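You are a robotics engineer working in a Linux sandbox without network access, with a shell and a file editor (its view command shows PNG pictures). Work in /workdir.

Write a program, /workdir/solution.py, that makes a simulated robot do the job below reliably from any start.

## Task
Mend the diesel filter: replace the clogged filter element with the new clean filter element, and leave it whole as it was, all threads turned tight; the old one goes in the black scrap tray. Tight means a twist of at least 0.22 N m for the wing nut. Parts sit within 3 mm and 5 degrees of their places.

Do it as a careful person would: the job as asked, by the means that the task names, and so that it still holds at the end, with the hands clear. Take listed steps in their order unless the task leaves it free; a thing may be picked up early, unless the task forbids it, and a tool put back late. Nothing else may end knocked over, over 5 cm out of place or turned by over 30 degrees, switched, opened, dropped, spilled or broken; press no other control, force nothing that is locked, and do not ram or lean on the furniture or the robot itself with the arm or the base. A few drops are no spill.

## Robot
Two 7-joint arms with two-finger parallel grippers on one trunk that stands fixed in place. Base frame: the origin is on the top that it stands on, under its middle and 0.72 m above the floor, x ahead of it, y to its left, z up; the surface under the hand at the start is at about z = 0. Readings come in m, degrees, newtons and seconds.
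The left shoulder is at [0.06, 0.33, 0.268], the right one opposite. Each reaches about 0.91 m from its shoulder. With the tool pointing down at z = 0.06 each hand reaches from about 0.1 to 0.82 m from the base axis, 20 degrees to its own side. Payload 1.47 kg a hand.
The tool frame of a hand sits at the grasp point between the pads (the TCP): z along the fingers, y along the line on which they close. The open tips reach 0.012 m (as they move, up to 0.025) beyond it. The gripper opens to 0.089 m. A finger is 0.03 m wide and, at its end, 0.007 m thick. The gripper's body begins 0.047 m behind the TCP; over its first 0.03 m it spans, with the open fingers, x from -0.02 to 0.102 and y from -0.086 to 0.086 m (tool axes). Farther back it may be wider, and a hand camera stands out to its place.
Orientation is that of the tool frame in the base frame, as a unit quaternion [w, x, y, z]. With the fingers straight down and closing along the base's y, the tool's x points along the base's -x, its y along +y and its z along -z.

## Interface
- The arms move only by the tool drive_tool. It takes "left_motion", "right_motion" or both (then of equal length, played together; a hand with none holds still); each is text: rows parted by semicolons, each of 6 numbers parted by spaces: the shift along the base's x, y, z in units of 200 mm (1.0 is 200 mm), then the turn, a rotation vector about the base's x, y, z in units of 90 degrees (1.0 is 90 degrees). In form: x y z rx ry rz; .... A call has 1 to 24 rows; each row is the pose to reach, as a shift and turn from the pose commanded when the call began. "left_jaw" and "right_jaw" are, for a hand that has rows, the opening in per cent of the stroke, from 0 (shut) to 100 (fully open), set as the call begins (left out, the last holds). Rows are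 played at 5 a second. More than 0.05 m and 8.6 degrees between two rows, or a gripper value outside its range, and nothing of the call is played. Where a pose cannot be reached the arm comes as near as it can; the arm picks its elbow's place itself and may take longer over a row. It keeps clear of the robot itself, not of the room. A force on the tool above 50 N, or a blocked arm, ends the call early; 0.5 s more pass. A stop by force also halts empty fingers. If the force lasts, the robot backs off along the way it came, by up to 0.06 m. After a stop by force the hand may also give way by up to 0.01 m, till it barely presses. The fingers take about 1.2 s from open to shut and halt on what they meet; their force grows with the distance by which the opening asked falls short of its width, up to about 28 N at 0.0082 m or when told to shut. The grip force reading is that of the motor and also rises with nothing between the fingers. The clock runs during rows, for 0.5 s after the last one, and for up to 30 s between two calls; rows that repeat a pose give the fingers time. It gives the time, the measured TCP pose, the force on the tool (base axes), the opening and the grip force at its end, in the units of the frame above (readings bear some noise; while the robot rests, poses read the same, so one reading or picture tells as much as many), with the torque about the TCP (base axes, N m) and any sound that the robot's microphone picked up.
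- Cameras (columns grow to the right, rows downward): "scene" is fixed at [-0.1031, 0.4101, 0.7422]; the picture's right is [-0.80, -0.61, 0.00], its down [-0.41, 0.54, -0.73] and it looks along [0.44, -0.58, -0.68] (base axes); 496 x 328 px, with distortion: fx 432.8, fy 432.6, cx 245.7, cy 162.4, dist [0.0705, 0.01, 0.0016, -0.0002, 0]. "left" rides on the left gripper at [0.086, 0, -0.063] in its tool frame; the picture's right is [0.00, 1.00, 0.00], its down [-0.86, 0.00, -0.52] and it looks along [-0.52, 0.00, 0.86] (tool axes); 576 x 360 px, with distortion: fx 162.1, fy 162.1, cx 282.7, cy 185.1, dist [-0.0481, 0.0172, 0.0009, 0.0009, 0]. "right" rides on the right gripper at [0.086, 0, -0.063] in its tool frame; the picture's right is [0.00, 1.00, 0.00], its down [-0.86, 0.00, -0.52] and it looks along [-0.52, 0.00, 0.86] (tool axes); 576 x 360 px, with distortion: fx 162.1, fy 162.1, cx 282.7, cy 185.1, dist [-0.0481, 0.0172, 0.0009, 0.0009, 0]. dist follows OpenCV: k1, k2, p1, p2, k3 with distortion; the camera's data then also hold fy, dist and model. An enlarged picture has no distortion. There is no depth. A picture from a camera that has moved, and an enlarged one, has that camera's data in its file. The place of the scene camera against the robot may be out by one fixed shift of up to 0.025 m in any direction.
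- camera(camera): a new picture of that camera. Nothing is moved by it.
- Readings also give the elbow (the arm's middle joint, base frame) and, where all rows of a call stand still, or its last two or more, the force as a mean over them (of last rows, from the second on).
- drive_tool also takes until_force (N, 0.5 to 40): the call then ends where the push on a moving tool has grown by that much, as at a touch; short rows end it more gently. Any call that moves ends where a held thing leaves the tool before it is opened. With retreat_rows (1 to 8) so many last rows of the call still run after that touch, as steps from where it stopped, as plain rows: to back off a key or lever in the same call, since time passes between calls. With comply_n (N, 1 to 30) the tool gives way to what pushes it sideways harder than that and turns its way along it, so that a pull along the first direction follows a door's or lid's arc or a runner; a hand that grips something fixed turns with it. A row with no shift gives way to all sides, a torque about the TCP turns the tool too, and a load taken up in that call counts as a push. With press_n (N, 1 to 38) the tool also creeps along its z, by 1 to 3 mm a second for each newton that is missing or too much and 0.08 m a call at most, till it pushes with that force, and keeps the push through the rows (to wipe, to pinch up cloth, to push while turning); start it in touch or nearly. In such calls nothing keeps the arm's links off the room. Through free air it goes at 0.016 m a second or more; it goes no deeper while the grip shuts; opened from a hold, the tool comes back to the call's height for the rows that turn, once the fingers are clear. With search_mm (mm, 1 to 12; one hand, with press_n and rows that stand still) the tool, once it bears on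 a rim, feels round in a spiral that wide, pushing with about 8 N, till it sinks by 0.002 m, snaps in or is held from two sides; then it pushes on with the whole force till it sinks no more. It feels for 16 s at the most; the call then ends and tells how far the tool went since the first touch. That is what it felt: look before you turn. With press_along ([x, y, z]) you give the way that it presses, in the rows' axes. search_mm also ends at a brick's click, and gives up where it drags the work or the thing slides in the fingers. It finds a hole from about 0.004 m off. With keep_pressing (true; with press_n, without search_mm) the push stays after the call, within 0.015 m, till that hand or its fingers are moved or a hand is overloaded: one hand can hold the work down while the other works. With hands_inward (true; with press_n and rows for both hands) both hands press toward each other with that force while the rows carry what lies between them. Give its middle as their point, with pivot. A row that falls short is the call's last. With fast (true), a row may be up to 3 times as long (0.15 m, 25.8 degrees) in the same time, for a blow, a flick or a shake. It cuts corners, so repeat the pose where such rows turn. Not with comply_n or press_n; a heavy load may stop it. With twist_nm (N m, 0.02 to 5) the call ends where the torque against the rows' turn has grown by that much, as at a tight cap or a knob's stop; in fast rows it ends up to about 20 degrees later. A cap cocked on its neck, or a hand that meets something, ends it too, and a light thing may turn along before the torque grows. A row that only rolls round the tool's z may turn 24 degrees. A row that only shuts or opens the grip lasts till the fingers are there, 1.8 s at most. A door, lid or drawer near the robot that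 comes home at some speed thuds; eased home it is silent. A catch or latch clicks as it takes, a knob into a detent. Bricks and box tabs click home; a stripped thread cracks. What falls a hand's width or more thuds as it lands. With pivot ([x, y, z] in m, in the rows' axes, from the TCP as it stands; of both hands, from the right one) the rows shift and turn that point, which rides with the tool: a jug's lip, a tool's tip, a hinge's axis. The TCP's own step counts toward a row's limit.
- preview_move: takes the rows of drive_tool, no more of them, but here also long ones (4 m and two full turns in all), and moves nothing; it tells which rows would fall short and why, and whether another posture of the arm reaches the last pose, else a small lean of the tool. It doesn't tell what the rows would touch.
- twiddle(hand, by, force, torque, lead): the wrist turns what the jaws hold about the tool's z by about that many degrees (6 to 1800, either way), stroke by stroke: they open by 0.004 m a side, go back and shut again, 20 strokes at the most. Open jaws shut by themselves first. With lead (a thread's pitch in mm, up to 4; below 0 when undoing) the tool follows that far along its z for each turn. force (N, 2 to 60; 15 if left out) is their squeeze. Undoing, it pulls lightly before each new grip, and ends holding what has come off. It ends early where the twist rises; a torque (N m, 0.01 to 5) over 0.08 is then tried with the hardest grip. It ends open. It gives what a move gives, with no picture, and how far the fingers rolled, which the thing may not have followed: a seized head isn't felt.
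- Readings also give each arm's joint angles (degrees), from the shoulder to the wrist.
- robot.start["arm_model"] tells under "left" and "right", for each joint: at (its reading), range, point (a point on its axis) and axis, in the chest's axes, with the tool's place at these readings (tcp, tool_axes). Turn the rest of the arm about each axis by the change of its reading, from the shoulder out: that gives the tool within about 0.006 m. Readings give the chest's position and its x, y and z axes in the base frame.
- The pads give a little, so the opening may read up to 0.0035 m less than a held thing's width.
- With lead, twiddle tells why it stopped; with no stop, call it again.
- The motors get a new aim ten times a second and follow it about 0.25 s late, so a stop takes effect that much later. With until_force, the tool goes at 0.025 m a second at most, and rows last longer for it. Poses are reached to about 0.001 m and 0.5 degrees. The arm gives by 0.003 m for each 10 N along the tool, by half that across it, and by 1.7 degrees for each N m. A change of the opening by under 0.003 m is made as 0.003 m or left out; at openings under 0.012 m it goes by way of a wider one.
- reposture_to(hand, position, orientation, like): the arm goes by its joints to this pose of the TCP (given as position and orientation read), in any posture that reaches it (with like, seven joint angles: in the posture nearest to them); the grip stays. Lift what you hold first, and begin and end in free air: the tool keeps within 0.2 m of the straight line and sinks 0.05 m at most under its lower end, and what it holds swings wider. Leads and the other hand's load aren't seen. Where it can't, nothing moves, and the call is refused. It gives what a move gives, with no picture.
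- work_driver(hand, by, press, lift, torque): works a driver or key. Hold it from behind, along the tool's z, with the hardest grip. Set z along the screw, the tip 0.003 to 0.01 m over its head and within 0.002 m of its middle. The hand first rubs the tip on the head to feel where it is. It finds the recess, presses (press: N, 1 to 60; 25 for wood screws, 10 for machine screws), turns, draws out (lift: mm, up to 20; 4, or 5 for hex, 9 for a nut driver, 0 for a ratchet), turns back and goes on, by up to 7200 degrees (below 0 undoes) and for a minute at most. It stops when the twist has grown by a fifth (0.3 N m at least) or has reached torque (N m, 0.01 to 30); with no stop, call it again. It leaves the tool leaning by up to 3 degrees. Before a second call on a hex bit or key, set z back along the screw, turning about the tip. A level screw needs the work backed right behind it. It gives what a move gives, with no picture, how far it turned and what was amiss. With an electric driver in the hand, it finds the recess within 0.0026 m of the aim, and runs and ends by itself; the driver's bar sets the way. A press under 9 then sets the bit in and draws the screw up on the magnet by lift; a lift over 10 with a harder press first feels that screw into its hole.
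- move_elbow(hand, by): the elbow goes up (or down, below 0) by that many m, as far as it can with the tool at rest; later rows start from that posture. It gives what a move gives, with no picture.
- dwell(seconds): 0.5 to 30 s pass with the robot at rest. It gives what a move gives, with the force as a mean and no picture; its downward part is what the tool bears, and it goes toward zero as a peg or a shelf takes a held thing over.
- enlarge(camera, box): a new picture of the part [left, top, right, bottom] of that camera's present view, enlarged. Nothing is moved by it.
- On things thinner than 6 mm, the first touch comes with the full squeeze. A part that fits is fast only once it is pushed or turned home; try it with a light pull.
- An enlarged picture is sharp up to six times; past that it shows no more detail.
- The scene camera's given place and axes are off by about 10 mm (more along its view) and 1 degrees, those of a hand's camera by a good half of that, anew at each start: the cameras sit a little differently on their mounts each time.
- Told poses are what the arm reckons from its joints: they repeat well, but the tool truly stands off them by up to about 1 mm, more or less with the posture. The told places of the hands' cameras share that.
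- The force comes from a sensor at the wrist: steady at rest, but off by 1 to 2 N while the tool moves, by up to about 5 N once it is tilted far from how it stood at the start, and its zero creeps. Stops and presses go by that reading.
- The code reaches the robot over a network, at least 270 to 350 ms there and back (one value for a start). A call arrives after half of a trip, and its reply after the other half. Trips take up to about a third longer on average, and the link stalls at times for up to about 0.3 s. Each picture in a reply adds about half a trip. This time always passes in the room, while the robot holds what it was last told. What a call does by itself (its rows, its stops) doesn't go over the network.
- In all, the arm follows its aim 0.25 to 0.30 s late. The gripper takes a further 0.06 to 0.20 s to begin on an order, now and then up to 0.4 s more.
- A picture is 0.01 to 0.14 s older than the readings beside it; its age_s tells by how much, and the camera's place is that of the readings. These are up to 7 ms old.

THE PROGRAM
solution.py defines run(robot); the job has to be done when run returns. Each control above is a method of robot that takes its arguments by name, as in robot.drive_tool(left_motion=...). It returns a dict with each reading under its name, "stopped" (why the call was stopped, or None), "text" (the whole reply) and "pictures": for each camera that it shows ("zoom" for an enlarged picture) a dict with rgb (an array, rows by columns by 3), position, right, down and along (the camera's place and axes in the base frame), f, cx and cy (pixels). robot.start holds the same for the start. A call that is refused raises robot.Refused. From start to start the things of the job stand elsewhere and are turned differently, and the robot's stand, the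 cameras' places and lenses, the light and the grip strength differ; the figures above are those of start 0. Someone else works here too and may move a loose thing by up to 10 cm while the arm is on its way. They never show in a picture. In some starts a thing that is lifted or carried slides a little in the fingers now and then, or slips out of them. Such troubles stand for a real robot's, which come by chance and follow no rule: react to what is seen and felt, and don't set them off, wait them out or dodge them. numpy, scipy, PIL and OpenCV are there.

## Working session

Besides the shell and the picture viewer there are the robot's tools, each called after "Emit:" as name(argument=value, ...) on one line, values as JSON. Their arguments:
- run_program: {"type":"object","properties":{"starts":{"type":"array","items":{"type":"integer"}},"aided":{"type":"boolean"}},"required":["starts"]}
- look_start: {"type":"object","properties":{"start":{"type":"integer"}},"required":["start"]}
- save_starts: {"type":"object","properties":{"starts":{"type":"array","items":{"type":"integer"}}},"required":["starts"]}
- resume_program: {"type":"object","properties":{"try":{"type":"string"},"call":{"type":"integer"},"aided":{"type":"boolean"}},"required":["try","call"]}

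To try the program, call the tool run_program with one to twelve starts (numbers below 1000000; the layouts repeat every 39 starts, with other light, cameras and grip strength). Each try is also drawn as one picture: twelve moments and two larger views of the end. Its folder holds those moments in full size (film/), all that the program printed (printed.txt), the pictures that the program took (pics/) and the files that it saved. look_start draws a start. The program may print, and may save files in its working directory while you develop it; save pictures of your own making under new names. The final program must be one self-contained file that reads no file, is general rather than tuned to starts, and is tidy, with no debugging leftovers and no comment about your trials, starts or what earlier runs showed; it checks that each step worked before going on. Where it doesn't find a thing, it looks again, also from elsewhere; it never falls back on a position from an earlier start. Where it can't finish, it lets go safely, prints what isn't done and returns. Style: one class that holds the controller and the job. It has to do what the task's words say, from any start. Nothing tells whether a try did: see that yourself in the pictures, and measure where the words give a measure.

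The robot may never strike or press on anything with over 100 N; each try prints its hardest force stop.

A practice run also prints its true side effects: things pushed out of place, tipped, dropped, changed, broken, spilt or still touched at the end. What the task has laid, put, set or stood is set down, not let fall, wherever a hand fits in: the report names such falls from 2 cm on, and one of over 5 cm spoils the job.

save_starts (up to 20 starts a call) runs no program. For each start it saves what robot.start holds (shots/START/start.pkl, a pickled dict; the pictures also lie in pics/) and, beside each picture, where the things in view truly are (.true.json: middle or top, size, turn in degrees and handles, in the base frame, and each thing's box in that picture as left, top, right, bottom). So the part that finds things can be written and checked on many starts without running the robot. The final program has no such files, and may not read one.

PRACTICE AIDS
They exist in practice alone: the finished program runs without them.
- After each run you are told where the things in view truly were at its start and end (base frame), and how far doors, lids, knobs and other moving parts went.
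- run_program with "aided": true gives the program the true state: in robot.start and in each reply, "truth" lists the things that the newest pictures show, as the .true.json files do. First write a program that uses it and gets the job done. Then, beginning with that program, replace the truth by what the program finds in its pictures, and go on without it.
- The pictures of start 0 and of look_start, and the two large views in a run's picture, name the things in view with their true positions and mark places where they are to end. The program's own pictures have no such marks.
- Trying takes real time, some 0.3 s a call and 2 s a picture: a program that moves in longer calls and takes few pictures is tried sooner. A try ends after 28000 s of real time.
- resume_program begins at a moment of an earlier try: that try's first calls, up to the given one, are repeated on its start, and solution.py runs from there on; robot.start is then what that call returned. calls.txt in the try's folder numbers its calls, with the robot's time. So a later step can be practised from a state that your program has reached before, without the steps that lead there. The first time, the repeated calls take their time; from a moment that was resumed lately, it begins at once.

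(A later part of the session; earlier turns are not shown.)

```bash
cd /workdir && for s in 9 14 2; do echo == $s; grep -nE "FAIL|STOP|KEY|REFUSED|POSTURE|Giving|Traceback|END" runs/016_start$s/log.txt | cut -c1-250 | head -24; done
```

```text
== 9
89: 311 #171    FAIL set_down the wing nut is not where it was p=[239.9 199.1 70.2] yaw=-100 roll=-8 tilt=0 F=[ 0.2  0.4 -0.2] Tz=0.01 gap=36.7 j3=16
169: 492 #270   FAIL pick_up there is no room to take the clean element p=[73.3 -175.2 134.6] yaw=-225 roll=-43 tilt=0 F=[ 0.7  0.6 -0.3] Tz=-0.01 gap=74.5 j3=34
180: 496 #272   FAIL pick_up there is no room to take the clean element p=[72.8 -174.4 205.5] yaw=-225 roll=-44 tilt=0 F=[ 0.9  0.5 -0.5] Tz=0.00 gap=88.7 j3=35
191: 499 #274   FAIL pick_up there is no room to take the clean element p=[72.8 -174.5 205.3] yaw=-225 roll=-44 tilt=0 F=[ 0.8  0.5 -0.4] Tz=0.00 gap=88.7 j3=35
202: 502 #276   FAIL pick_up there is no room to take the clean element p=[72.8 -174.5 205.3] yaw=-225 roll=-44 tilt=0 F=[ 1.1  0.4 -0.5] Tz=0.01 gap=88.7 j3=35
213: 504 #278   FAIL pick_up there is no room to take the clean element p=[72.8 -174.5 205.3] yaw=-225 roll=-44 tilt=0 F=[ 1.   0.4 -0.5] Tz=0.01 gap=88.7 j3=35
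214:Giving up: there is no room to take the clean element. Not done: put on the clean element, put on the clamp cup, put on the lid, put on the wing nut, tighten the wing nut.
217:END real 602 cpu 19
== 14
90: 298 #163    FAIL set_down the wing nut is not where it was p=[310.3 -90.6 69.4] yaw=-140 roll=4 tilt=0 F=[ 0.3 -0.3 -0.1] Tz=-0.02 gap=36.0 j3=38
106: 319 #174   POSTURE [20.2 10.  50.6 76.7 -7.9 97.2  9.7]
169: 498 #271   FAIL pick_up there is no room to take the clean element p=[289.4 -137.5 420.1] yaw=-140 roll=-0 tilt=-0 F=[0.8 0.1 0. ] Tz=-0.01 gap=42.4 j3=-1
180: 501 #273   FAIL pick_up there is no room to take the clean element p=[289.5 -137.1 420.3] yaw=-140 roll=-0 tilt=-0 F=[ 1.1 -0.3  0. ] Tz=0.00 gap=62.4 j3=-0
191: 504 #275   FAIL pick_up there is no room to take the clean element p=[289.5 -137.1 420.3] yaw=-140 roll=-0 tilt=-0 F=[ 1.  -0.3  0.2] Tz=0.00 gap=82.4 j3=-0
202: 507 #277   FAIL pick_up there is no room to take the clean element p=[289.5 -137.1 420.2] yaw=-140 roll=-0 tilt=-0 F=[ 0.9 -0.3  0. ] Tz=-0.01 gap=88.8 j3=-0
213: 509 #279   FAIL pick_up there is no room to take the clean element p=[289.5 -137.1 420.2] yaw=-140 roll=-0 tilt=-0 F=[ 1.  -0.2  0. ] Tz=-0.01 gap=88.8 j3=-0
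214:Giving up: there is no room to take the clean element. Not done: put on the clean element, put on the clamp cup, put on the lid, put on the wing nut, tighten the wing nut.
217:END real 600 cpu 18
== 2
213: 512 #297   KEY heard thud
214: 512 #297   STOP stopped in row 5 (right hand): the held thing left the tool; the commanded pose is now the measured one
215: 512 #297   FAIL slip_on_stud the lid has slipped from the fingers p=[200.1 -157.5 342.9] yaw=-123 roll=-6 tilt=0 F=[ 0.4 -0.4  0. ] Tz=0.01 gap=0.0 j3=-2
232: 533 #309   FAIL pick_up the lid is not where it was p=[390.3 -1.0 67.1] yaw=-110 roll=-26 tilt=-30 F=[ 0.6 -0.5  0.1] Tz=-0.07 gap=54.0 j3=6
249: 557 #322   FAIL pick_up the lid is not where it was p=[390.6 -0.0 67.6] yaw=-109 roll=-26 tilt=-30 F=[0.2 0.  0. ] Tz=-0.02 gap=54.0 j3=17
266: 582 #335   FAIL pick_up the lid is not where it was p=[390.5 -1.2 66.5] yaw=-110 roll=-26 tilt=-30 F=[ 0.3 -0.5  0.2] Tz=-0.03 gap=54.0 j3=24
283: 606 #348   FAIL pick_up the lid is not where it was p=[390.6 0.3 66.9] yaw=-109 roll=-26 tilt=-30 F=[ 0.5 -0.4 -0.1] Tz=-0.05 gap=54.0 j3=33
284:Giving up: the lid is not where it was. Not done: put on the lid, put on the wing nut, tighten the wing nut.
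287:END real 684 cpu 22
```

```bash
cd /workdir && for s in 0 30; do echo == $s; awk '/tighten_nut/{f=1} f' runs/016_start$s/log.txt | grep -vE "POSTURE|shut" | grep -E "wind|twist|fit.*filter|FAIL" | sed -n '22,52p' | cut -c1-140; done; echo; awk '/tighten_nut/{f=1} f' runs/016_start23/log.txt | grep -vE "POSTURE|shut" | grep -E "wind|twist|fit.*filter|FAIL" | sed -n '22,40p' | cut -c1-140; grep -E "twist|torque" runs/012_start2/log.txt | head -20 | cut -c1-120
```

```text
== 0
 803 #451  FAIL tighten_nut the wing nut is not on the stud p=[196.5 3.5 163.8] yaw=-19 roll=-93 tilt=-0 F=[ 0.6 -0.2 -0.3] Tz=0.00 gap=58.0
 813 #457    fit[79] filter ok s=0.45 c=0.48 [195.9 4.0 0.0] y73 t0 err=[-0.1 1.0 -0.0] tilt=0
 834 #465    wind -180 False p=[197.4 2.3 162.0] yaw=-201 roll=88 tilt=0 F=[ 5.9 -4.1  0.5] Tz=0.03 gap=17.9 j3=64
 839 #468    fit[80] filter ok s=0.48 c=0.51 [195.7 3.8 0.0] y73 t0 err=[-0.3 0.8 -0.0] tilt=0
 853 #475    wind -180 False p=[197.1 2.7 161.9] yaw=-201 roll=89 tilt=0 F=[ 3.7 -4.2 -0.4] Tz=0.10 gap=17.9 j3=63
 858 #478    fit[81] filter ok s=0.50 c=0.52 [195.7 3.8 0.0] y73 t0 err=[-0.3 0.8 -0.0] tilt=0
 865 #481    wind -180 True p=[195.5 3.8 162.2] yaw=-45 roll=-67 tilt=0 F=[-0.2  0.2 -0.1] Tz=-0.11 gap=16.8 j3=37
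 871 #486    twist 0.04 p=[195.5 3.7 162.2] yaw=-45 roll=-67 tilt=0 F=[-0.2 -0.7  0.5] Tz=0.05 gap=16.8 j3=37
 874 #489    fit[82] filter ok s=0.48 c=0.53 [195.8 4.0 0.0] y73 t0 err=[-0.2 1.0 -0.0] tilt=0
 880 #492    wind -178 True p=[195.5 4.2 161.9] yaw=-50 roll=-62 tilt=0 F=[-0.8 -0.4 -0.3] Tz=-0.19 gap=16.8 j3=37
 886 #497    twist -0.11 p=[195.5 4.1 161.9] yaw=-50 roll=-62 tilt=0 F=[-1.   0.5  0. ] Tz=-0.14 gap=16.8 j3=37
 889 #500    fit[83] filter ok s=0.48 c=0.53 [195.8 4.2 0.0] y73 t0 err=[-0.2 1.2 -0.0] tilt=0
 896 #503    wind -172 True p=[195.6 4.0 161.7] yaw=-52 roll=-60 tilt=0 F=[-0.4  0.7 -0.4] Tz=-0.30 gap=16.8 j3=36
 902 #508    twist -0.15 p=[195.6 4.0 161.7] yaw=-51 roll=-61 tilt=-0 F=[-0.2  1.3 -0.4] Tz=-0.14 gap=16.8 j3=36
 906 #511    fit[84] filter ok s=0.49 c=0.54 [195.9 3.9 0.0] y73 t0 err=[-0.1 0.9 -0.0] tilt=0
 912 #514    wind -170 True p=[195.5 4.1 161.5] yaw=-55 roll=-58 tilt=0 F=[-0.4  0.8 -0.5] Tz=-0.18 gap=16.8 j3=36
 918 #519    twist -0.08 p=[195.5 4.1 161.5] yaw=-54 roll=-58 tilt=-0 F=[-1.3 -0.1  1.2] Tz=-0.06 gap=16.8 j3=36
 921 #522    fit[85] filter ok s=0.49 c=0.53 [195.8 3.8 0.0] y73 t0 err=[-0.2 0.8 -0.0] tilt=0
 931 #528    wind -167 True p=[195.9 3.6 162.3] yaw=-56 roll=-56 tilt=-0 F=[-0.2 -0.2 -0.2] Tz=-0.20 gap=17.3 j3=35
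 938 #533    twist -0.10 p=[195.9 3.6 162.3] yaw=-56 roll=-57 tilt=0 F=[0.5 0.2 0. ] Tz=-0.06 gap=17.3 j3=35
 941 #536    fit[86] filter ok s=0.51 c=0.53 [195.9 4.0 0.0] y73 t0 err=[-0.1 1.0 -0.0] tilt=0
 947 #539    wind -165 True p=[195.7 4.2 162.2] yaw=-59 roll=-53 tilt=0 F=[-1.2  0.4 -0.2] Tz=-0.25 gap=17.3 j3=35
 954 #544    twist -0.15 p=[195.7 4.2 162.2] yaw=-59 roll=-53 tilt=0 F=[-0.9  1.8 -0.1] Tz=-0.13 gap=17.3 j3=35
 957 #547    fit[87] filter ok s=0.48 c=0.52 [196.1 4.0 0.0] y73 t0 err=[0.1 1.0 -0.0] tilt=0
 963 #550    wind -162 True p=[196.1 3.8 161.9] yaw=-62 roll=-50 tilt=-0 F=[-0.3  1.  -0.3] Tz=-0.28 gap=16.8 j3=35
 970 #555    twist -0.11 p=[196.1 3.8 161.9] yaw=-62 roll=-50 tilt=-0 F=[-0.7 -1.   1. ] Tz=-0.09 gap=16.8 j3=35
 972 #558    fit[88] filter ok s=0.48 c=0.52 [195.9 3.9 0.0] y73 t0 err=[-0.1 0.9 -0.0] tilt=0
 979 #561    wind -159 True p=[195.9 4.2 161.8] yaw=-64 roll=-48 tilt=-0 F=[-0.2 -0.3 -0.3] Tz=-0.12 gap=16.8 j3=35
 986 #566    twist 0.01 p=[195.9 4.2 161.8] yaw=-64 roll=-48 tilt=-0 F=[-0.4 -0.8  0.5] Tz=0.07 gap=16.8 j3=35
 988 #569    fit[89] filter ok s=0.49 c=0.51 [196.0 4.0 0.0] y73 t0 err=[-0.0 1.0 -0.0] tilt=0
 995 #572    wind -159 True p=[195.9 4.2 161.8] yaw=-65 roll=-48 tilt=0 F=[ 0.1 -0.2 -0.2] Tz=-0.10 gap=16.8 j3=34
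== 30
 779 #415    wind -180 False p=[204.4 10.8 162.4] yaw=-186 roll=73 tilt=-0 F=[-2.2  2.1  0.8] Tz=0.03 gap=18.0 j3=63
 783 #418    fit[75] filter ok s=0.54 c=0.55 [204.1 10.4 0.0] y117 t0 err=[-0.9 0.4 -0.0] tilt=0
 798 #425    wind -180 False p=[205.2 10.8 160.9] yaw=-186 roll=73 tilt=0 F=[3.8 1.  0.1] Tz=-0.05 gap=18.0 j3=63
 804 #428    fit[76] filter ok s=0.53 c=0.55 [204.2 10.5 0.0] y117 t0 err=[-0.8 0.5 -0.0] tilt=0
 812 #432    wind -180 True p=[204.5 10.7 161.3] yaw=-77 roll=-36 tilt=0 F=[ 0.2 -0.1  0.9] Tz=-0.21 gap=16.9 j3=43
 819 #437    twist -0.09 p=[204.5 10.8 161.3] yaw=-77 roll=-36 tilt=0 F=[1.  0.2 0.2] Tz=-0.07 gap=16.9 j3=43
 822 #440    fit[77] filter ok s=0.56 c=0.50 [204.1 10.1 0.0] y117 t0 err=[-0.9 0.1 -0.0] tilt=0
 833 #447    wind -146 True p=[204.8 9.5 161.5] yaw=-79 roll=-34 tilt=0 F=[-0.3 -0.1  0.4] Tz=-0.25 gap=16.9 j3=42
 840 #452    twist -0.12 p=[204.9 9.5 161.5] yaw=-79 roll=-34 tilt=0 F=[ 0.  -0.5  0.2] Tz=-0.12 gap=16.9 j3=42
 843 #455    fit[78] filter ok s=0.54 c=0.49 [204.2 10.5 0.0] y117 t0 err=[-0.8 0.5 -0.0] tilt=0
 849 #458    wind -144 True p=[204.7 10.9 161.5] yaw=-83 roll=-30 tilt=-0 F=[0.2 0.1 0.4] Tz=-0.12 gap=17.3 j3=42
 856 #463    twist -0.10 p=[204.7 10.9 161.5] yaw=-83 roll=-30 tilt=-0 F=[0.4 0.2 0.2] Tz=-0.10 gap=17.3 j3=42
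 859 #466    fit[79] filter ok s=0.55 c=0.50 [204.2 10.3 0.0] y117 t0 err=[-0.8 0.3 -0.0] tilt=0
 865 #469    wind -136 True p=[204.8 9.9 161.3] yaw=-89 roll=-24 tilt=-0 F=[ 0.2 -0.5  1. ] Tz=-0.21 gap=16.9 j3=42
 872 #474    twist -0.12 p=[204.8 10.0 161.3] yaw=-89 roll=-24 tilt=-0 F=[-0.3 -0.8  0.2] Tz=-0.09 gap=16.9 j3=42
 875 #477    fit[80] filter ok s=0.54 c=0.51 [204.1 10.3 0.0] y117 t0 err=[-0.9 0.3 -0.0] tilt=0
 887 #484    wind -134 True p=[204.8 10.5 162.2] yaw=-92 roll=-21 tilt=0 F=[ 0.  -0.2  0.7] Tz=-0.21 gap=16.9 j3=42
 893 #489    twist -0.11 p=[204.8 10.6 162.2] yaw=-91 roll=-22 tilt=0 F=[-0.4 -1.5  0.8] Tz=-0.09 gap=16.9 j3=42
 896 #492    fit[81] filter ok s=0.54 c=0.51 [204.2 10.6 0.0] y117 t0 err=[-0.8 0.6 -0.0] tilt=0
 908 #499    wind -131 True p=[204.8 10.4 160.6] yaw=-94 roll=-19 tilt=0 F=[-0.4  0.3  0.9] Tz=-0.25 gap=16.9 j3=41
 914 #504    twist -0.12 p=[204.8 10.4 160.6] yaw=-93 roll=-20 tilt=0 F=[-0.3 -1.   1.4] Tz=-0.07 gap=16.9 j3=41
 917 #507    fit[82] filter ok s=0.57 c=0.52 [204.2 10.6 0.0] y117 t0 err=[-0.8 0.6 -0.0] tilt=0
 929 #514    wind -130 True p=[204.4 10.4 162.5] yaw=-96 roll=-17 tilt=-0 F=[0.4 0.4 0.8] Tz=-0.18 gap=16.9 j3=41
 935 #519    twist -0.11 p=[204.4 10.5 162.5] yaw=-96 roll=-17 tilt=-0 F=[-0.3 -1.2  0.5] Tz=-0.09 gap=16.9 j3=41
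 938 #522    fit[83] filter ok s=0.54 c=0.52 [204.1 10.2 0.0] y117 t0 err=[-0.9 0.2 -0.0] tilt=0
 946 #526    wind -127 True p=[204.7 10.3 161.4] yaw=-97 roll=-16 tilt=-0 F=[-0.3 -0.2  0.7] Tz=-0.27 gap=16.9 j3=40
 952 #531    twist -0.16 p=[204.8 10.3 161.4] yaw=-97 roll=-16 tilt=-0 F=[0.5 0.1 0.3] Tz=-0.17 gap=16.9 j3=40
 956 #534    fit[84] filter ok s=0.55 c=0.52 [204.3 10.3 0.0] y117 t0 err=[-0.7 0.3 -0.0] tilt=0
 966 #540    wind -126 True p=[204.7 10.9 161.3] yaw=-100 roll=-13 tilt=0 F=[-0.7  0.9  0.3] Tz=-0.27 gap=16.9 j3=40
 972 #545    twist -0.16 p=[204.7 10.9 161.2] yaw=-100 roll=-13 tilt=-0 F=[-0.2  0.9  0.5] Tz=-0.12 gap=16.9 j3=40
 975 #548    fit[85] filter ok s=0.55 c=0.53 [204.0 10.3 0.0] y117 t0 err=[-1.0 0.3 -0.0] tilt=0

1092 #608    wind -180 False p=[329.7 -161.4 163.5] yaw=-232 roll=84 tilt=-1 F=[-3.2  3.7  0.6] Tz=0.01 gap=18.1 j3=-48
1097 #611    fit[100] filter ok s=0.54 c=0.49 [330.0 -162.1 0.0] y137 t0 err=[0.0 -1.1 -0.0] tilt=0
1108 #614    wind -180 False p=[329.6 -161.1 162.7] yaw=-232 roll=84 tilt=-0 F=[-3.6  2.6  1.2] Tz=0.00 gap=18.1 j3=-49
1112 #617    fit[101] filter ok s=0.55 c=0.50 [330.2 -162.2 0.0] y137 t0 err=[0.2 -1.2 -0.0] tilt=0
1125 #624    wind -180 True p=[330.0 -161.8 161.2] yaw=-82 roll=-66 tilt=-0 F=[-1.5  1.4  1. ] Tz=-0.18 gap=16.7 j3=-64
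1132 #629    twist -0.08 p=[330.0 -161.8 161.2] yaw=-82 roll=-66 tilt=-0 F=[-0.9  0.1  0.5] Tz=-0.03 gap=16.7 j3=-64
1135 #632    fit[102] filter ok s=0.55 c=0.54 [330.2 -162.1 0.0] y137 t0 err=[0.2 -1.1 -0.0] tilt=0
1146 #638    wind -176 True p=[330.0 -161.3 161.7] yaw=-84 roll=-64 tilt=-0 F=[-1.8  1.2  0.5] Tz=-0.18 gap=16.7 j3=-64
1153 #643    twist -0.08 p=[330.0 -161.3 161.7] yaw=-83 roll=-65 tilt=-0 F=[-1.9  0.7  0.6] Tz=-0.11 gap=16.7 j3=-64
1156 #646    fit[103] filter ok s=0.57 c=0.54 [330.2 -162.1 0.0] y137 t0 err=[0.2 -1.1 -0.0] tilt=0
1164 #649    wind -175 True p=[330.1 -162.4 161.4] yaw=-84 roll=-64 tilt=-0 F=[-1.9  0.8  0.2] Tz=-0.22 gap=16.7 j3=-64
1170 #654    twist -0.08 p=[330.1 -162.4 161.4] yaw=-84 roll=-64 tilt=-0 F=[-1.1  1.1  0. ] Tz=-0.12 gap=16.7 j3=-64
1174 #657    fit[104] filter ok s=0.56 c=0.54 [330.2 -162.4 0.0] y137 t0 err=[0.2 -1.4 -0.0] tilt=0
1182 #661    wind -174 True p=[330.1 -162.1 162.2] yaw=-85 roll=-63 tilt=-0 F=[-1.5  1.   0.4] Tz=-0.19 gap=16.7 j3=-63
1189 #666    twist -0.08 p=[330.1 -162.0 162.2] yaw=-85 roll=-63 tilt=-0 F=[-1.9  0.3  0.5] Tz=-0.02 gap=16.7 j3=-63
1192 #669    fit[105] filter ok s=0.57 c=0.55 [330.2 -162.3 0.0] y137 t0 err=[0.2 -1.3 -0.0] tilt=0
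1204 #676    wind -173 True p=[330.3 -162.0 161.8] yaw=-86 roll=-62 tilt=0 F=[-1.9  0.8  0.4] Tz=-0.21 gap=16.7 j3=-63
1212 #681    twist -0.11 p=[330.3 -162.0 161.8] yaw=-86 roll=-62 tilt=0 F=[-2.3  0.   0.7] Tz=-0.06 gap=16.7 j3=-63
1215 #684    fit[106] filter ok s=0.55 c=0.55 [330.1 -162.1 0.0] y137 t0 err=[0.1 -1.1 -0.0] tilt=0
snug12   t=676 p=[134.7 -160.7 161.9] y=-56.1 F=[0.2 -0.3 0.1] Tz=-0.31 gap=0.0173 j=[  4. -62.] stopped in row 7 (right
  torque -55.5 [-0.18, -0.16, -0.13, -0.14, -0.11] -0.14
  torque -59.3 [0.17, 0.16, 0.1, 0.15, 0.15] 0.15
  torque -62.9 [0.23, 0.34, 0.23, 0.2, 0.24] 0.25
  torque -67.0 [0.3, 0.32, 0.3, 0.22, 0.38] 0.3
  torque -71.0 [0.63, 0.4, 0.43, 0.34, 0.39] 0.44
```

```bash
cd /workdir && cat src/a_head.py
```

```text
"""Replace the clogged element of the diesel filter.

The filter is a stack on a centre stud: element, brass clamp cup, lid, wing nut. The robot unscrews the nut, lays
nut, lid and cup on the bench, sets the old element in the scrap tray, threads the new element, cup, lid and nut
back on, and tightens the nut against the wrist's torque sensor. Things are found by their colours and measured by
fitting the edges of their shapes to enlarged hand camera pictures. Lengths are in m and angles in degrees.
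"""
from types import SimpleNamespace

import cv2
import numpy as np
from scipy.optimize import least_squares
from scipy.spatial import ConvexHull
from scipy.spatial.transform import Rotation

UP = np.array([0.0, 0.0, 1.0])

# The robot.
SHOULDERS = {"right": np.array([0.06, -0.33, 0.268]), "left": np.array([0.06, 0.33, 0.268])}
SIDES = {"right": 1, "left": -1}
UPPER_ARM, FOREARM, WRIST_OFFSET, HAND_LENGTH = 0.2977, 0.3511, 0.076, 0.2468
SHORTEST_REACH, LONGEST_REACH = 0.135, 0.633    # shoulder to wrist
LARGEST_ROLL = 150
ROW_UNITS = np.array([0.2] * 3 + [90] * 3)
STROKE = 0.0888             # the gripper's full opening
FINGER_TIPS = 0.025         # how far the finger tips reach beyond the TCP
POLE = np.array([(0, 0, 0.03, 0.055), (0.035, 0, 0.1, 0.032), (-0.02, 0, 0.1, 0.035), (-0.09, 0, 0.1, 0.035),
                 (-0.12, 0, 0.79, 0.07)] + [(0.02 - 0.21 * z, 0, z, 0.025) for z in np.arange(0.14, 0.76, 0.035)])
FOLDING = [(0.3, 40, 0.42), (0.2, 65, 0.63), (0.2, 160, 0.63)]    # radius, bearing, height: from ready to at rest

# The job.
STUD_TOP = 0.152
THREAD_START = 0.1425       # where the nut's base rests before the thread takes it
PITCH = 0.00125
TIGHT = 0.38                # N m, well over the 0.22 that is asked
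CRUISE = 0.18               # whatever hangs lowest from the hand travels at this height
TALL = 0.275                # the height given to whatever hides the bench, such as the leaflet
ROOMY = 0.035               # more clearance than this is no better
LARGEST_TILT = 60
NUT_GAP = 0.058             # the open fingers pass the wings
TRIES = 5
STAND_OFF = 0.045           # a laden hand stays back by this much to see past its load
LOOKOUTS = np.array([(0.30, -0.12, 0.42), (0.27, 0.10, 0.42), (0.34, -0.32, 0.42), (0.22, -0.02, 0.45),
                     (0.44, -0.20, 0.42), (0.26, 0.24, 0.42)])
CALIBRATION = [(0, 0, 0.3, 0), (0.03, 0.07, 0.22, 0), (0, 0, 0.205, 90), (0, 0, 0.205, 0), (0.03, -0.05, 0.205, -45),
               (0, 0, 0.205, -90)]      # views of the filter: back from it, aside, height, roll
FUMBLING = [np.zeros(3)] + [radius * np.array([np.cos(k * 2.4), np.sin(k * 2.4), 0])
                            for k, radius in enumerate(np.linspace(0.0008, 0.002, 9))]    # offsets to try on the stud
MAP = np.stack(np.meshgrid(np.arange(-0.3, 1.1, 0.01), np.arange(-1.1, 0.7, 0.01), [0.0], indexing="ij"), -1)[:, :, 0]
SECTION_CELL = 0.00025


# ---------------------------------------------------------------- geometry

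def unit(vectors):
    return vectors / (np.linalg.norm(vectors, axis=-1, keepdims=True) + 1e-12)


def wrap(angle):
    return (angle + 180) % 360 - 180


def turn(axis, angle):
    return Rotation.from_rotvec(np.radians(angle) * np.asarray(axis, float)).as_matrix()


def heading(vector):
    return np.degrees(np.arctan2(vector[..., 1], vector[..., 0]))


def direction(angle):
    return np.stack([np.cos(np.radians(angle)), np.sin(np.radians(angle)), np.zeros_like(angle, float)], -1)


def stances_at(places, yaws, tilt=0):
    """A stance is a pose of the tool: x, y, z, yaw and tilt. These are all that join the places with the yaws."""
    return np.array([[*place, yaw, tilt] for place in np.atleast_2d(places) for yaw in yaws], float)


def tool_axes(stances):
    """Fingers down, turned by the yaw, then tilted about the closing line (above 0: the camera goes up)."""
    return Rotation.from_euler("ZY", stances[..., 3:] + (0, 180), degrees=True).as_matrix()


def shifted(stance, shift):
    return stance + np.r_[shift, 0, 0]


def drawn_back(stance, distance):
    return shifted(stance, -distance * tool_axes(stance)[:, 2])


def roll_at(hand, stances):
    """The roll of the wrist; it is 0 where the camera stands on the side away from the shoulder."""
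    return wrap(heading(stances[..., :3] - SHOULDERS[hand]) - 180 - stances[..., 3])


def yaw_at(hand, place, roll):
    return heading(place - SHOULDERS[hand]) - 180 - roll


def polar_stance(hand, radius, bearing, height):
    """A stance given from the shoulder, its bearing counted toward the other arm, with no roll."""
    bearing *= SIDES[hand]
    return np.r_[(SHOULDERS[hand] + radius * direction(bearing))[:2], height, bearing - 180, 0]


def arm_plane(hand, stances):
    """The arm's bearing, and its elbow and wrist (out, up) in the upright plane through the shoulder."""
    along = tool_axes(stances)[..., 2]
    flange = stances[..., :3] - HAND_LENGTH * along - SHOULDERS[hand]
    out = direction(heading(flange))
    wrist = flange - WRIST_OFFSET * unit(np.cross(np.cross(out, UP), along))
    wrist = np.stack([np.sum(wrist * out, -1), wrist[..., 2]], -1)
    span = np.linalg.norm(wrist, axis=-1)
    cosine = (UPPER_ARM ** 2 + span ** 2 - FOREARM ** 2) / (2 * UPPER_ARM * span)
    lean = np.arctan2(wrist[..., 0], wrist[..., 1]) - np.arccos(np.clip(cosine, -1, 1))
    return heading(flange), UPPER_ARM * np.stack([np.sin(lean), np.cos(lean)], -1), wrist


def upright_joints(hand, stance):
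    """The joint angles for a fingers-down stance with the whole arm in one upright plane."""
    bearing, elbow, wrist = arm_plane(hand, stance)
    shoulder = np.degrees(np.arctan2(*elbow)) - 10.2
    forearm = np.degrees(np.arctan2(*(wrist - elbow))) + 12.8
    side = SIDES[hand]
    return np.array([side * bearing, shoulder, 0, forearm - shoulder, 0, 180 - forearm, side * roll_at(hand, stance)])


def arm_balls(hand, stances):
    """Balls (x, y, z, radius) that cover the arm, for each stance: the first five stay near the shoulder."""
    bearing, elbow, wrist = arm_plane(hand, stances)
    out, aside = direction(bearing), direction(bearing - 90 * SIDES[hand])
    origin = 0 * elbow
    forearm = wrist - elbow
    joints = [(origin - (0, 0.21), 0, 0.06), (origin - (0, 0.11), 0, 0.05), (origin, 0, 0.06), (origin, -0.085, 0.052),
              (0.3 * elbow, -0.06, 0.05), (0.65 * elbow, 0, 0.06), (elbow, 0, 0.052), (elbow, 0.075, 0.05),
              (elbow + 0.4 * forearm, 0.01, 0.06), (elbow + 0.75 * forearm, 0.055, 0.045), (wrist, 0.075, 0.04),
              (wrist, 0, 0.045)]
    return np.stack([np.c_[SHOULDERS[hand] + at[:, :1] * out + at[:, 1:] * UP + offset * aside, np.full(len(at), radius)]
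                     for at, offset, radius in joints], 1)


def hand_balls(stances, gap, load=()):
    """Balls that cover the gripper, its camera and its load, for each stance: the first eight are clear of the tips."""
    finger = [(0.02, -0.11, 0.042), (0.045 + gap / 4, -0.055, 0.022), (gap / 2 + 0.012, -0.022, 0.018),
              (gap / 2 + 0.005, 0.008, 0.016)]
    balls = np.array([(0.086, 0, -0.066, 0.02), (0.06, 0, -0.11, 0.016), (0, 0, -0.18, 0.047), (0, 0, -0.25, 0.047),
                      *[(0, side * y, z, radius) for y, z, radius in finger for side in (-1, 1)], *load])
    centres = stances[:, None, :3] + np.einsum("nij,bj->nbi", tool_axes(stances), balls[:, :3])
    return np.dstack([centres, np.broadcast_to(balls[:, 3], centres.shape[:2])])


def gaps_to_balls(balls, others):
    """For each stance, the least gap between its balls and the others."""
    apart = np.linalg.norm(balls[..., :, None, :3] - others[..., None, :, :3], axis=-1)
    return (apart - balls[..., :, None, 3] - others[..., None, :, 3]).min((-1, -2))


def gaps_to_posts(balls, posts):
    """For each stance, the least gap between its balls and upright posts (x, y, radius, top)."""
    aside = np.hypot(balls[..., :1] - posts[:, 0], balls[..., 1:2] - posts[:, 1]) - posts[:, 2]
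    above = balls[..., 2:3] - posts[:, 3]
    apart = np.hypot(np.maximum(aside, 0), np.maximum(above, 0)) + np.minimum(np.maximum(aside, above), 0)
    return (apart - balls[..., 3:]).min((-1, -2), initial=1)


def within_reach(hand, stances):
    """The stances, drawn in toward the shoulder where the arm could not stretch so far."""
    bearing, _, wrist = arm_plane(hand, stances)
    excess = wrist[:, 0] - np.sqrt(np.maximum(LONGEST_REACH ** 2 - wrist[:, 1] ** 2, 0))
    return np.c_[stances[:, :3] - np.maximum(excess, 0)[:, None] * direction(bearing), stances[:, 3:]]


def route(hand, start, goal, height, swing):
    """Three legs of stances: up, across and down. Across runs straight (swing 0) or round the shoulder (swing 1)."""
    ends = np.array([start, goal])
    outs = ends[:, :3] - SHOULDERS[hand]
    radius, bearing = np.linspace(*np.c_[np.hypot(outs[:, 0], outs[:, 1]), heading(outs)], 20).T
    across = np.linspace(start, goal, 20)
    across[:, :3] += swing * (SHOULDERS[hand] + radius[:, None] * direction(bearing) - across[:, :3])
    across[:, 2] = height
    return [within_reach(hand, leg) for leg in (np.linspace(start, across[0], 8), across, np.linspace(across[-1], goal, 8))]


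def spaced(stances, step):
    """Stances along a way, no more than a step and 7.5 degrees apart; the first is left out."""
    moves = np.diff(stances, axis=0)
    sizes = np.maximum(np.linalg.norm(moves[:, :3], axis=1) / step, np.linalg.norm(moves[:, 3:], axis=1) / 7.5)
    progress = np.r_[0, np.cumsum(sizes)]
    marks = np.linspace(0, progress[-1], int(progress[-1]) + 2)[1:]
    return np.stack([np.interp(marks, progress, column) for column in stances.T], 1)


# ---------------------------------------------------------------- shapes

def make_body(profiles, blocks):
    """The edges of a body made of turned profiles (r, z; counter-clockwise) and convex blocks, given in mm."""
    edges, walls, planes = [], [], []
    section = np.zeros((680, 200), np.uint8)
    for profile in profiles:
        line = np.array(profile, float) / 1000
        cv2.fillPoly(section, [np.rint(line / SECTION_CELL).astype(np.int32)], 1)
        sides = np.roll(line, -1, 0) - line
        normals = unit(sides)[:, ::-1] * (1, -1)
        for i, (r, z) in enumerate(line):
            if r > 0:
                out = direction(np.linspace(0, 360, 24 + int(r * 1500), endpoint=False))
                faces = [out * nr + UP * nz for nr, nz in normals[[i - 1, i]]]
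                edges.append(np.stack([out * r + UP * z, np.cross(UP, out), *faces], 1))
            if r + abs(sides[i, 0]) > 0 and abs(normals[i, 0]) > 0.1:
                count = int(np.linalg.norm(sides[i]) * 500) + 1
                walls += [[*(line[i] + sides[i] * (k + 0.5) / count), *normals[i]] for k in range(count)]
    for block in blocks:
        hull = ConvexHull(np.array(block, float) / 1000)
        planes.append(np.unique(hull.equations.round(6), axis=0))
        for face, others in enumerate(hull.neighbors):
            for k, other in enumerate(others):
                n1, n2 = hull.equations[[face, other], :3]
                if face < other and n1 @ n2 < 0.999:
                    a, b = hull.points[np.delete(hull.simplices[face], k)]
                    count = int(np.sqrt(np.linalg.norm(b - a) * 4500)) + 1
                    edges.append([[a + (b - a) * (i + 0.5) / count, unit(b - a), n1, n2] for i in range(count)])
    return SimpleNamespace(edges=np.concatenate(edges), walls=np.reshape(walls, (-1, 4)), planes=planes,
                           section=cv2.erode(section, np.ones((3, 3), np.uint8)))


def make_thing(label, colours, profiles=(), blocks=(), **facts):
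    body = make_body(profiles, blocks)
    points = body.edges[:, 0]
    return SimpleNamespace(label=label, colours=colours, profiles=profiles, blocks=blocks, body=body, points=points,
                           radius=np.hypot(points[:, 0], points[:, 1]).max(), height=points[:, 2].max(), **facts)


def slab(half_length, half_width, height):
    return [(x * half_length, y * half_width, z) for x in (-1, 1) for y in (-1, 1) for z in (0, height)]


BOWL = [(0, 8), (8, 8), (33, 20), (38.6, 51.5), (38.6, 53.5), (32, 53.5), (32, 22), (4, 22), (4, 150.7), (3, 152), (0, 152)]
ELEMENT = [(5.1, 0), (27, 0), (27, 3), (26.3, 3), (26.3, 71), (27, 71), (27, 75), (5.1, 75)]
CUP = [(5, 0), (20, 0), (20, 4), (12, 4), (12, 16), (5, 16)]
LID = [(4.4, 0), (31, 0), (31, 8), (39, 8), (39, 10.5), (34.5, 10.5), (34.5, 58), (34, 65), (29, 72), (15.2, 74),
       (15.2, 89), (4.4, 89)]
HUB = [(4.4, 0), (9, 0), (9, 12), (4.4, 12)]
WING = [(4.6, 12), (15.5, 23), (21, 22.6), (22.7, 14.4), (8.5, 0.2)]

# seat: the height of a part's base on the stud; grip: the TCP over that base; width: the gap between the pads;
# tilts: those at which it can come to rest; waist: where on its axis it is taken when it has fallen over, its width
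# there, and the tilt of the tool for that.
THINGS = {
    "filter": make_thing("filter", ("blue", "red"), [BOWL], [slab(85, 60, 7)], tilts=(0,)),
    "tray": make_thing("scrap tray", ("dark",), [], [slab(70, 65, 40)], tilts=(0,)),
    "old": make_thing("clogged element", ("dark",), [ELEMENT], seat=0.022, grip=0.0855, width=0.053,
                      tilts=(0, 90), waist=(0.0375, 0.053, 0)),
    "new": make_thing("clean element", ("yellow", "pale"), [ELEMENT], seat=0.022, grip=0.0855, width=0.053,
                      tilts=(0, 90), waist=(0.055, 0.053, -30)),
    "cup": make_thing("clamp cup", ("yellow",), [CUP], seat=0.097, grip=0.030, width=0.0235,
                      tilts=(0, 124, 180), waist=(0.003, 0.04, -15)),
    "lid": make_thing("lid", ("red",), [LID], seat=0.046, grip=0.0995, width=0.029,
                      tilts=(0, 95, 180), waist=(0.088, 0.029, -30)),
    "nut": make_thing("wing nut", ("grey",), [HUB], [[(side * x, y, z) for x, z in WING for y in (-1.9, 1.9)] for side in (-1, 1)],
                      seat=0.135, grip=0.0265, width=0.0175, tilts=(0, 90), waist=(0.016, 0.044, -15)),
}


def filter_body(stack):
    """The bowl with the given parts seated on its stud; the nut is left out, as it turns."""
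    parts = [THINGS[name] for name in stack if name != "nut"]
    seated = [np.add(profile, (0, 1000 * part.seat)) for part in parts for profile in part.profiles]
    return make_body([BOWL] + seated, THINGS["filter"].blocks)


def make_pose(place, axes):
    return SimpleNamespace(place=place, axes=axes)


def middle_of(thing, pose):
    return pose.place + pose.axes[:, 2] * thing.height / 2


def points_of(thing, pose):
    return thing.points @ pose.axes.T + pose.place


def is_upright(pose):
    return pose.axes[2, 2] > 0.96


def posts_of(thing, pose):
    """Upright posts (x, y, radius, top) that cover a thing."""
    middle, points = middle_of(thing, pose)[:2], points_of(thing, pose)
    if thing is THINGS["filter"]:
        return [(*middle, thing.radius, 0.035), (*middle, 0.04, 0.165)]
    return [(*middle, np.linalg.norm(points[:, :2] - middle, axis=1).max(), points[:, 2].max())]


def grasps(thing, pose):
    """The stances in which a part can be taken, and its width between the pads."""
    axis = pose.axes[:, 2]
    if is_upright(pose):
        yaws = heading(pose.axes[:, 0]) + (np.array([0, 180]) if thing.blocks else np.arange(0, 360, 10))
        return stances_at(pose.place + thing.grip * axis, yaws), thing.width
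    height, width, tilt = thing.waist
    yaws = np.arange(0, 360, 10) if axis[2] < -0.96 else heading(axis) + np.array([180] if tilt else [0, 180])
    stances = stances_at(pose.place + height * axis, yaws, tilt)
    cosine, sine = direction(abs(tilt))[:2]
    back = (0.002 + 0.015 * sine - stances[0, 2]) / cosine + FINGER_TIPS - 0.003
    return np.array([drawn_back(stance, max(back, 0)) for stance in stances]), width


def resting_poses(thing, middle, tilts):
    """The poses in which a thing can rest on the bench with its middle over a point."""
    poses = []
    for tilt in tilts:
        if tilt % 180:
            rolls = (72, 108) if thing.blocks else (0,)
            choices = [turn(UP, yaw) @ turn((0, 1, 0), tilt) @ turn(UP, roll) for yaw in range(0, 360, 15) for roll in rolls]
        else:
            choices = [turn(UP, yaw) @ turn((0, 1, 0), tilt) for yaw in (range(0, 180, 10) if thing.blocks else (0,))]
        for axes in choices:
            level = middle - axes[:, 2] * thing.height / 2
            poses.append((np.r_[level[:2], -(thing.points @ axes[2]).min()], axes))
    return poses
```

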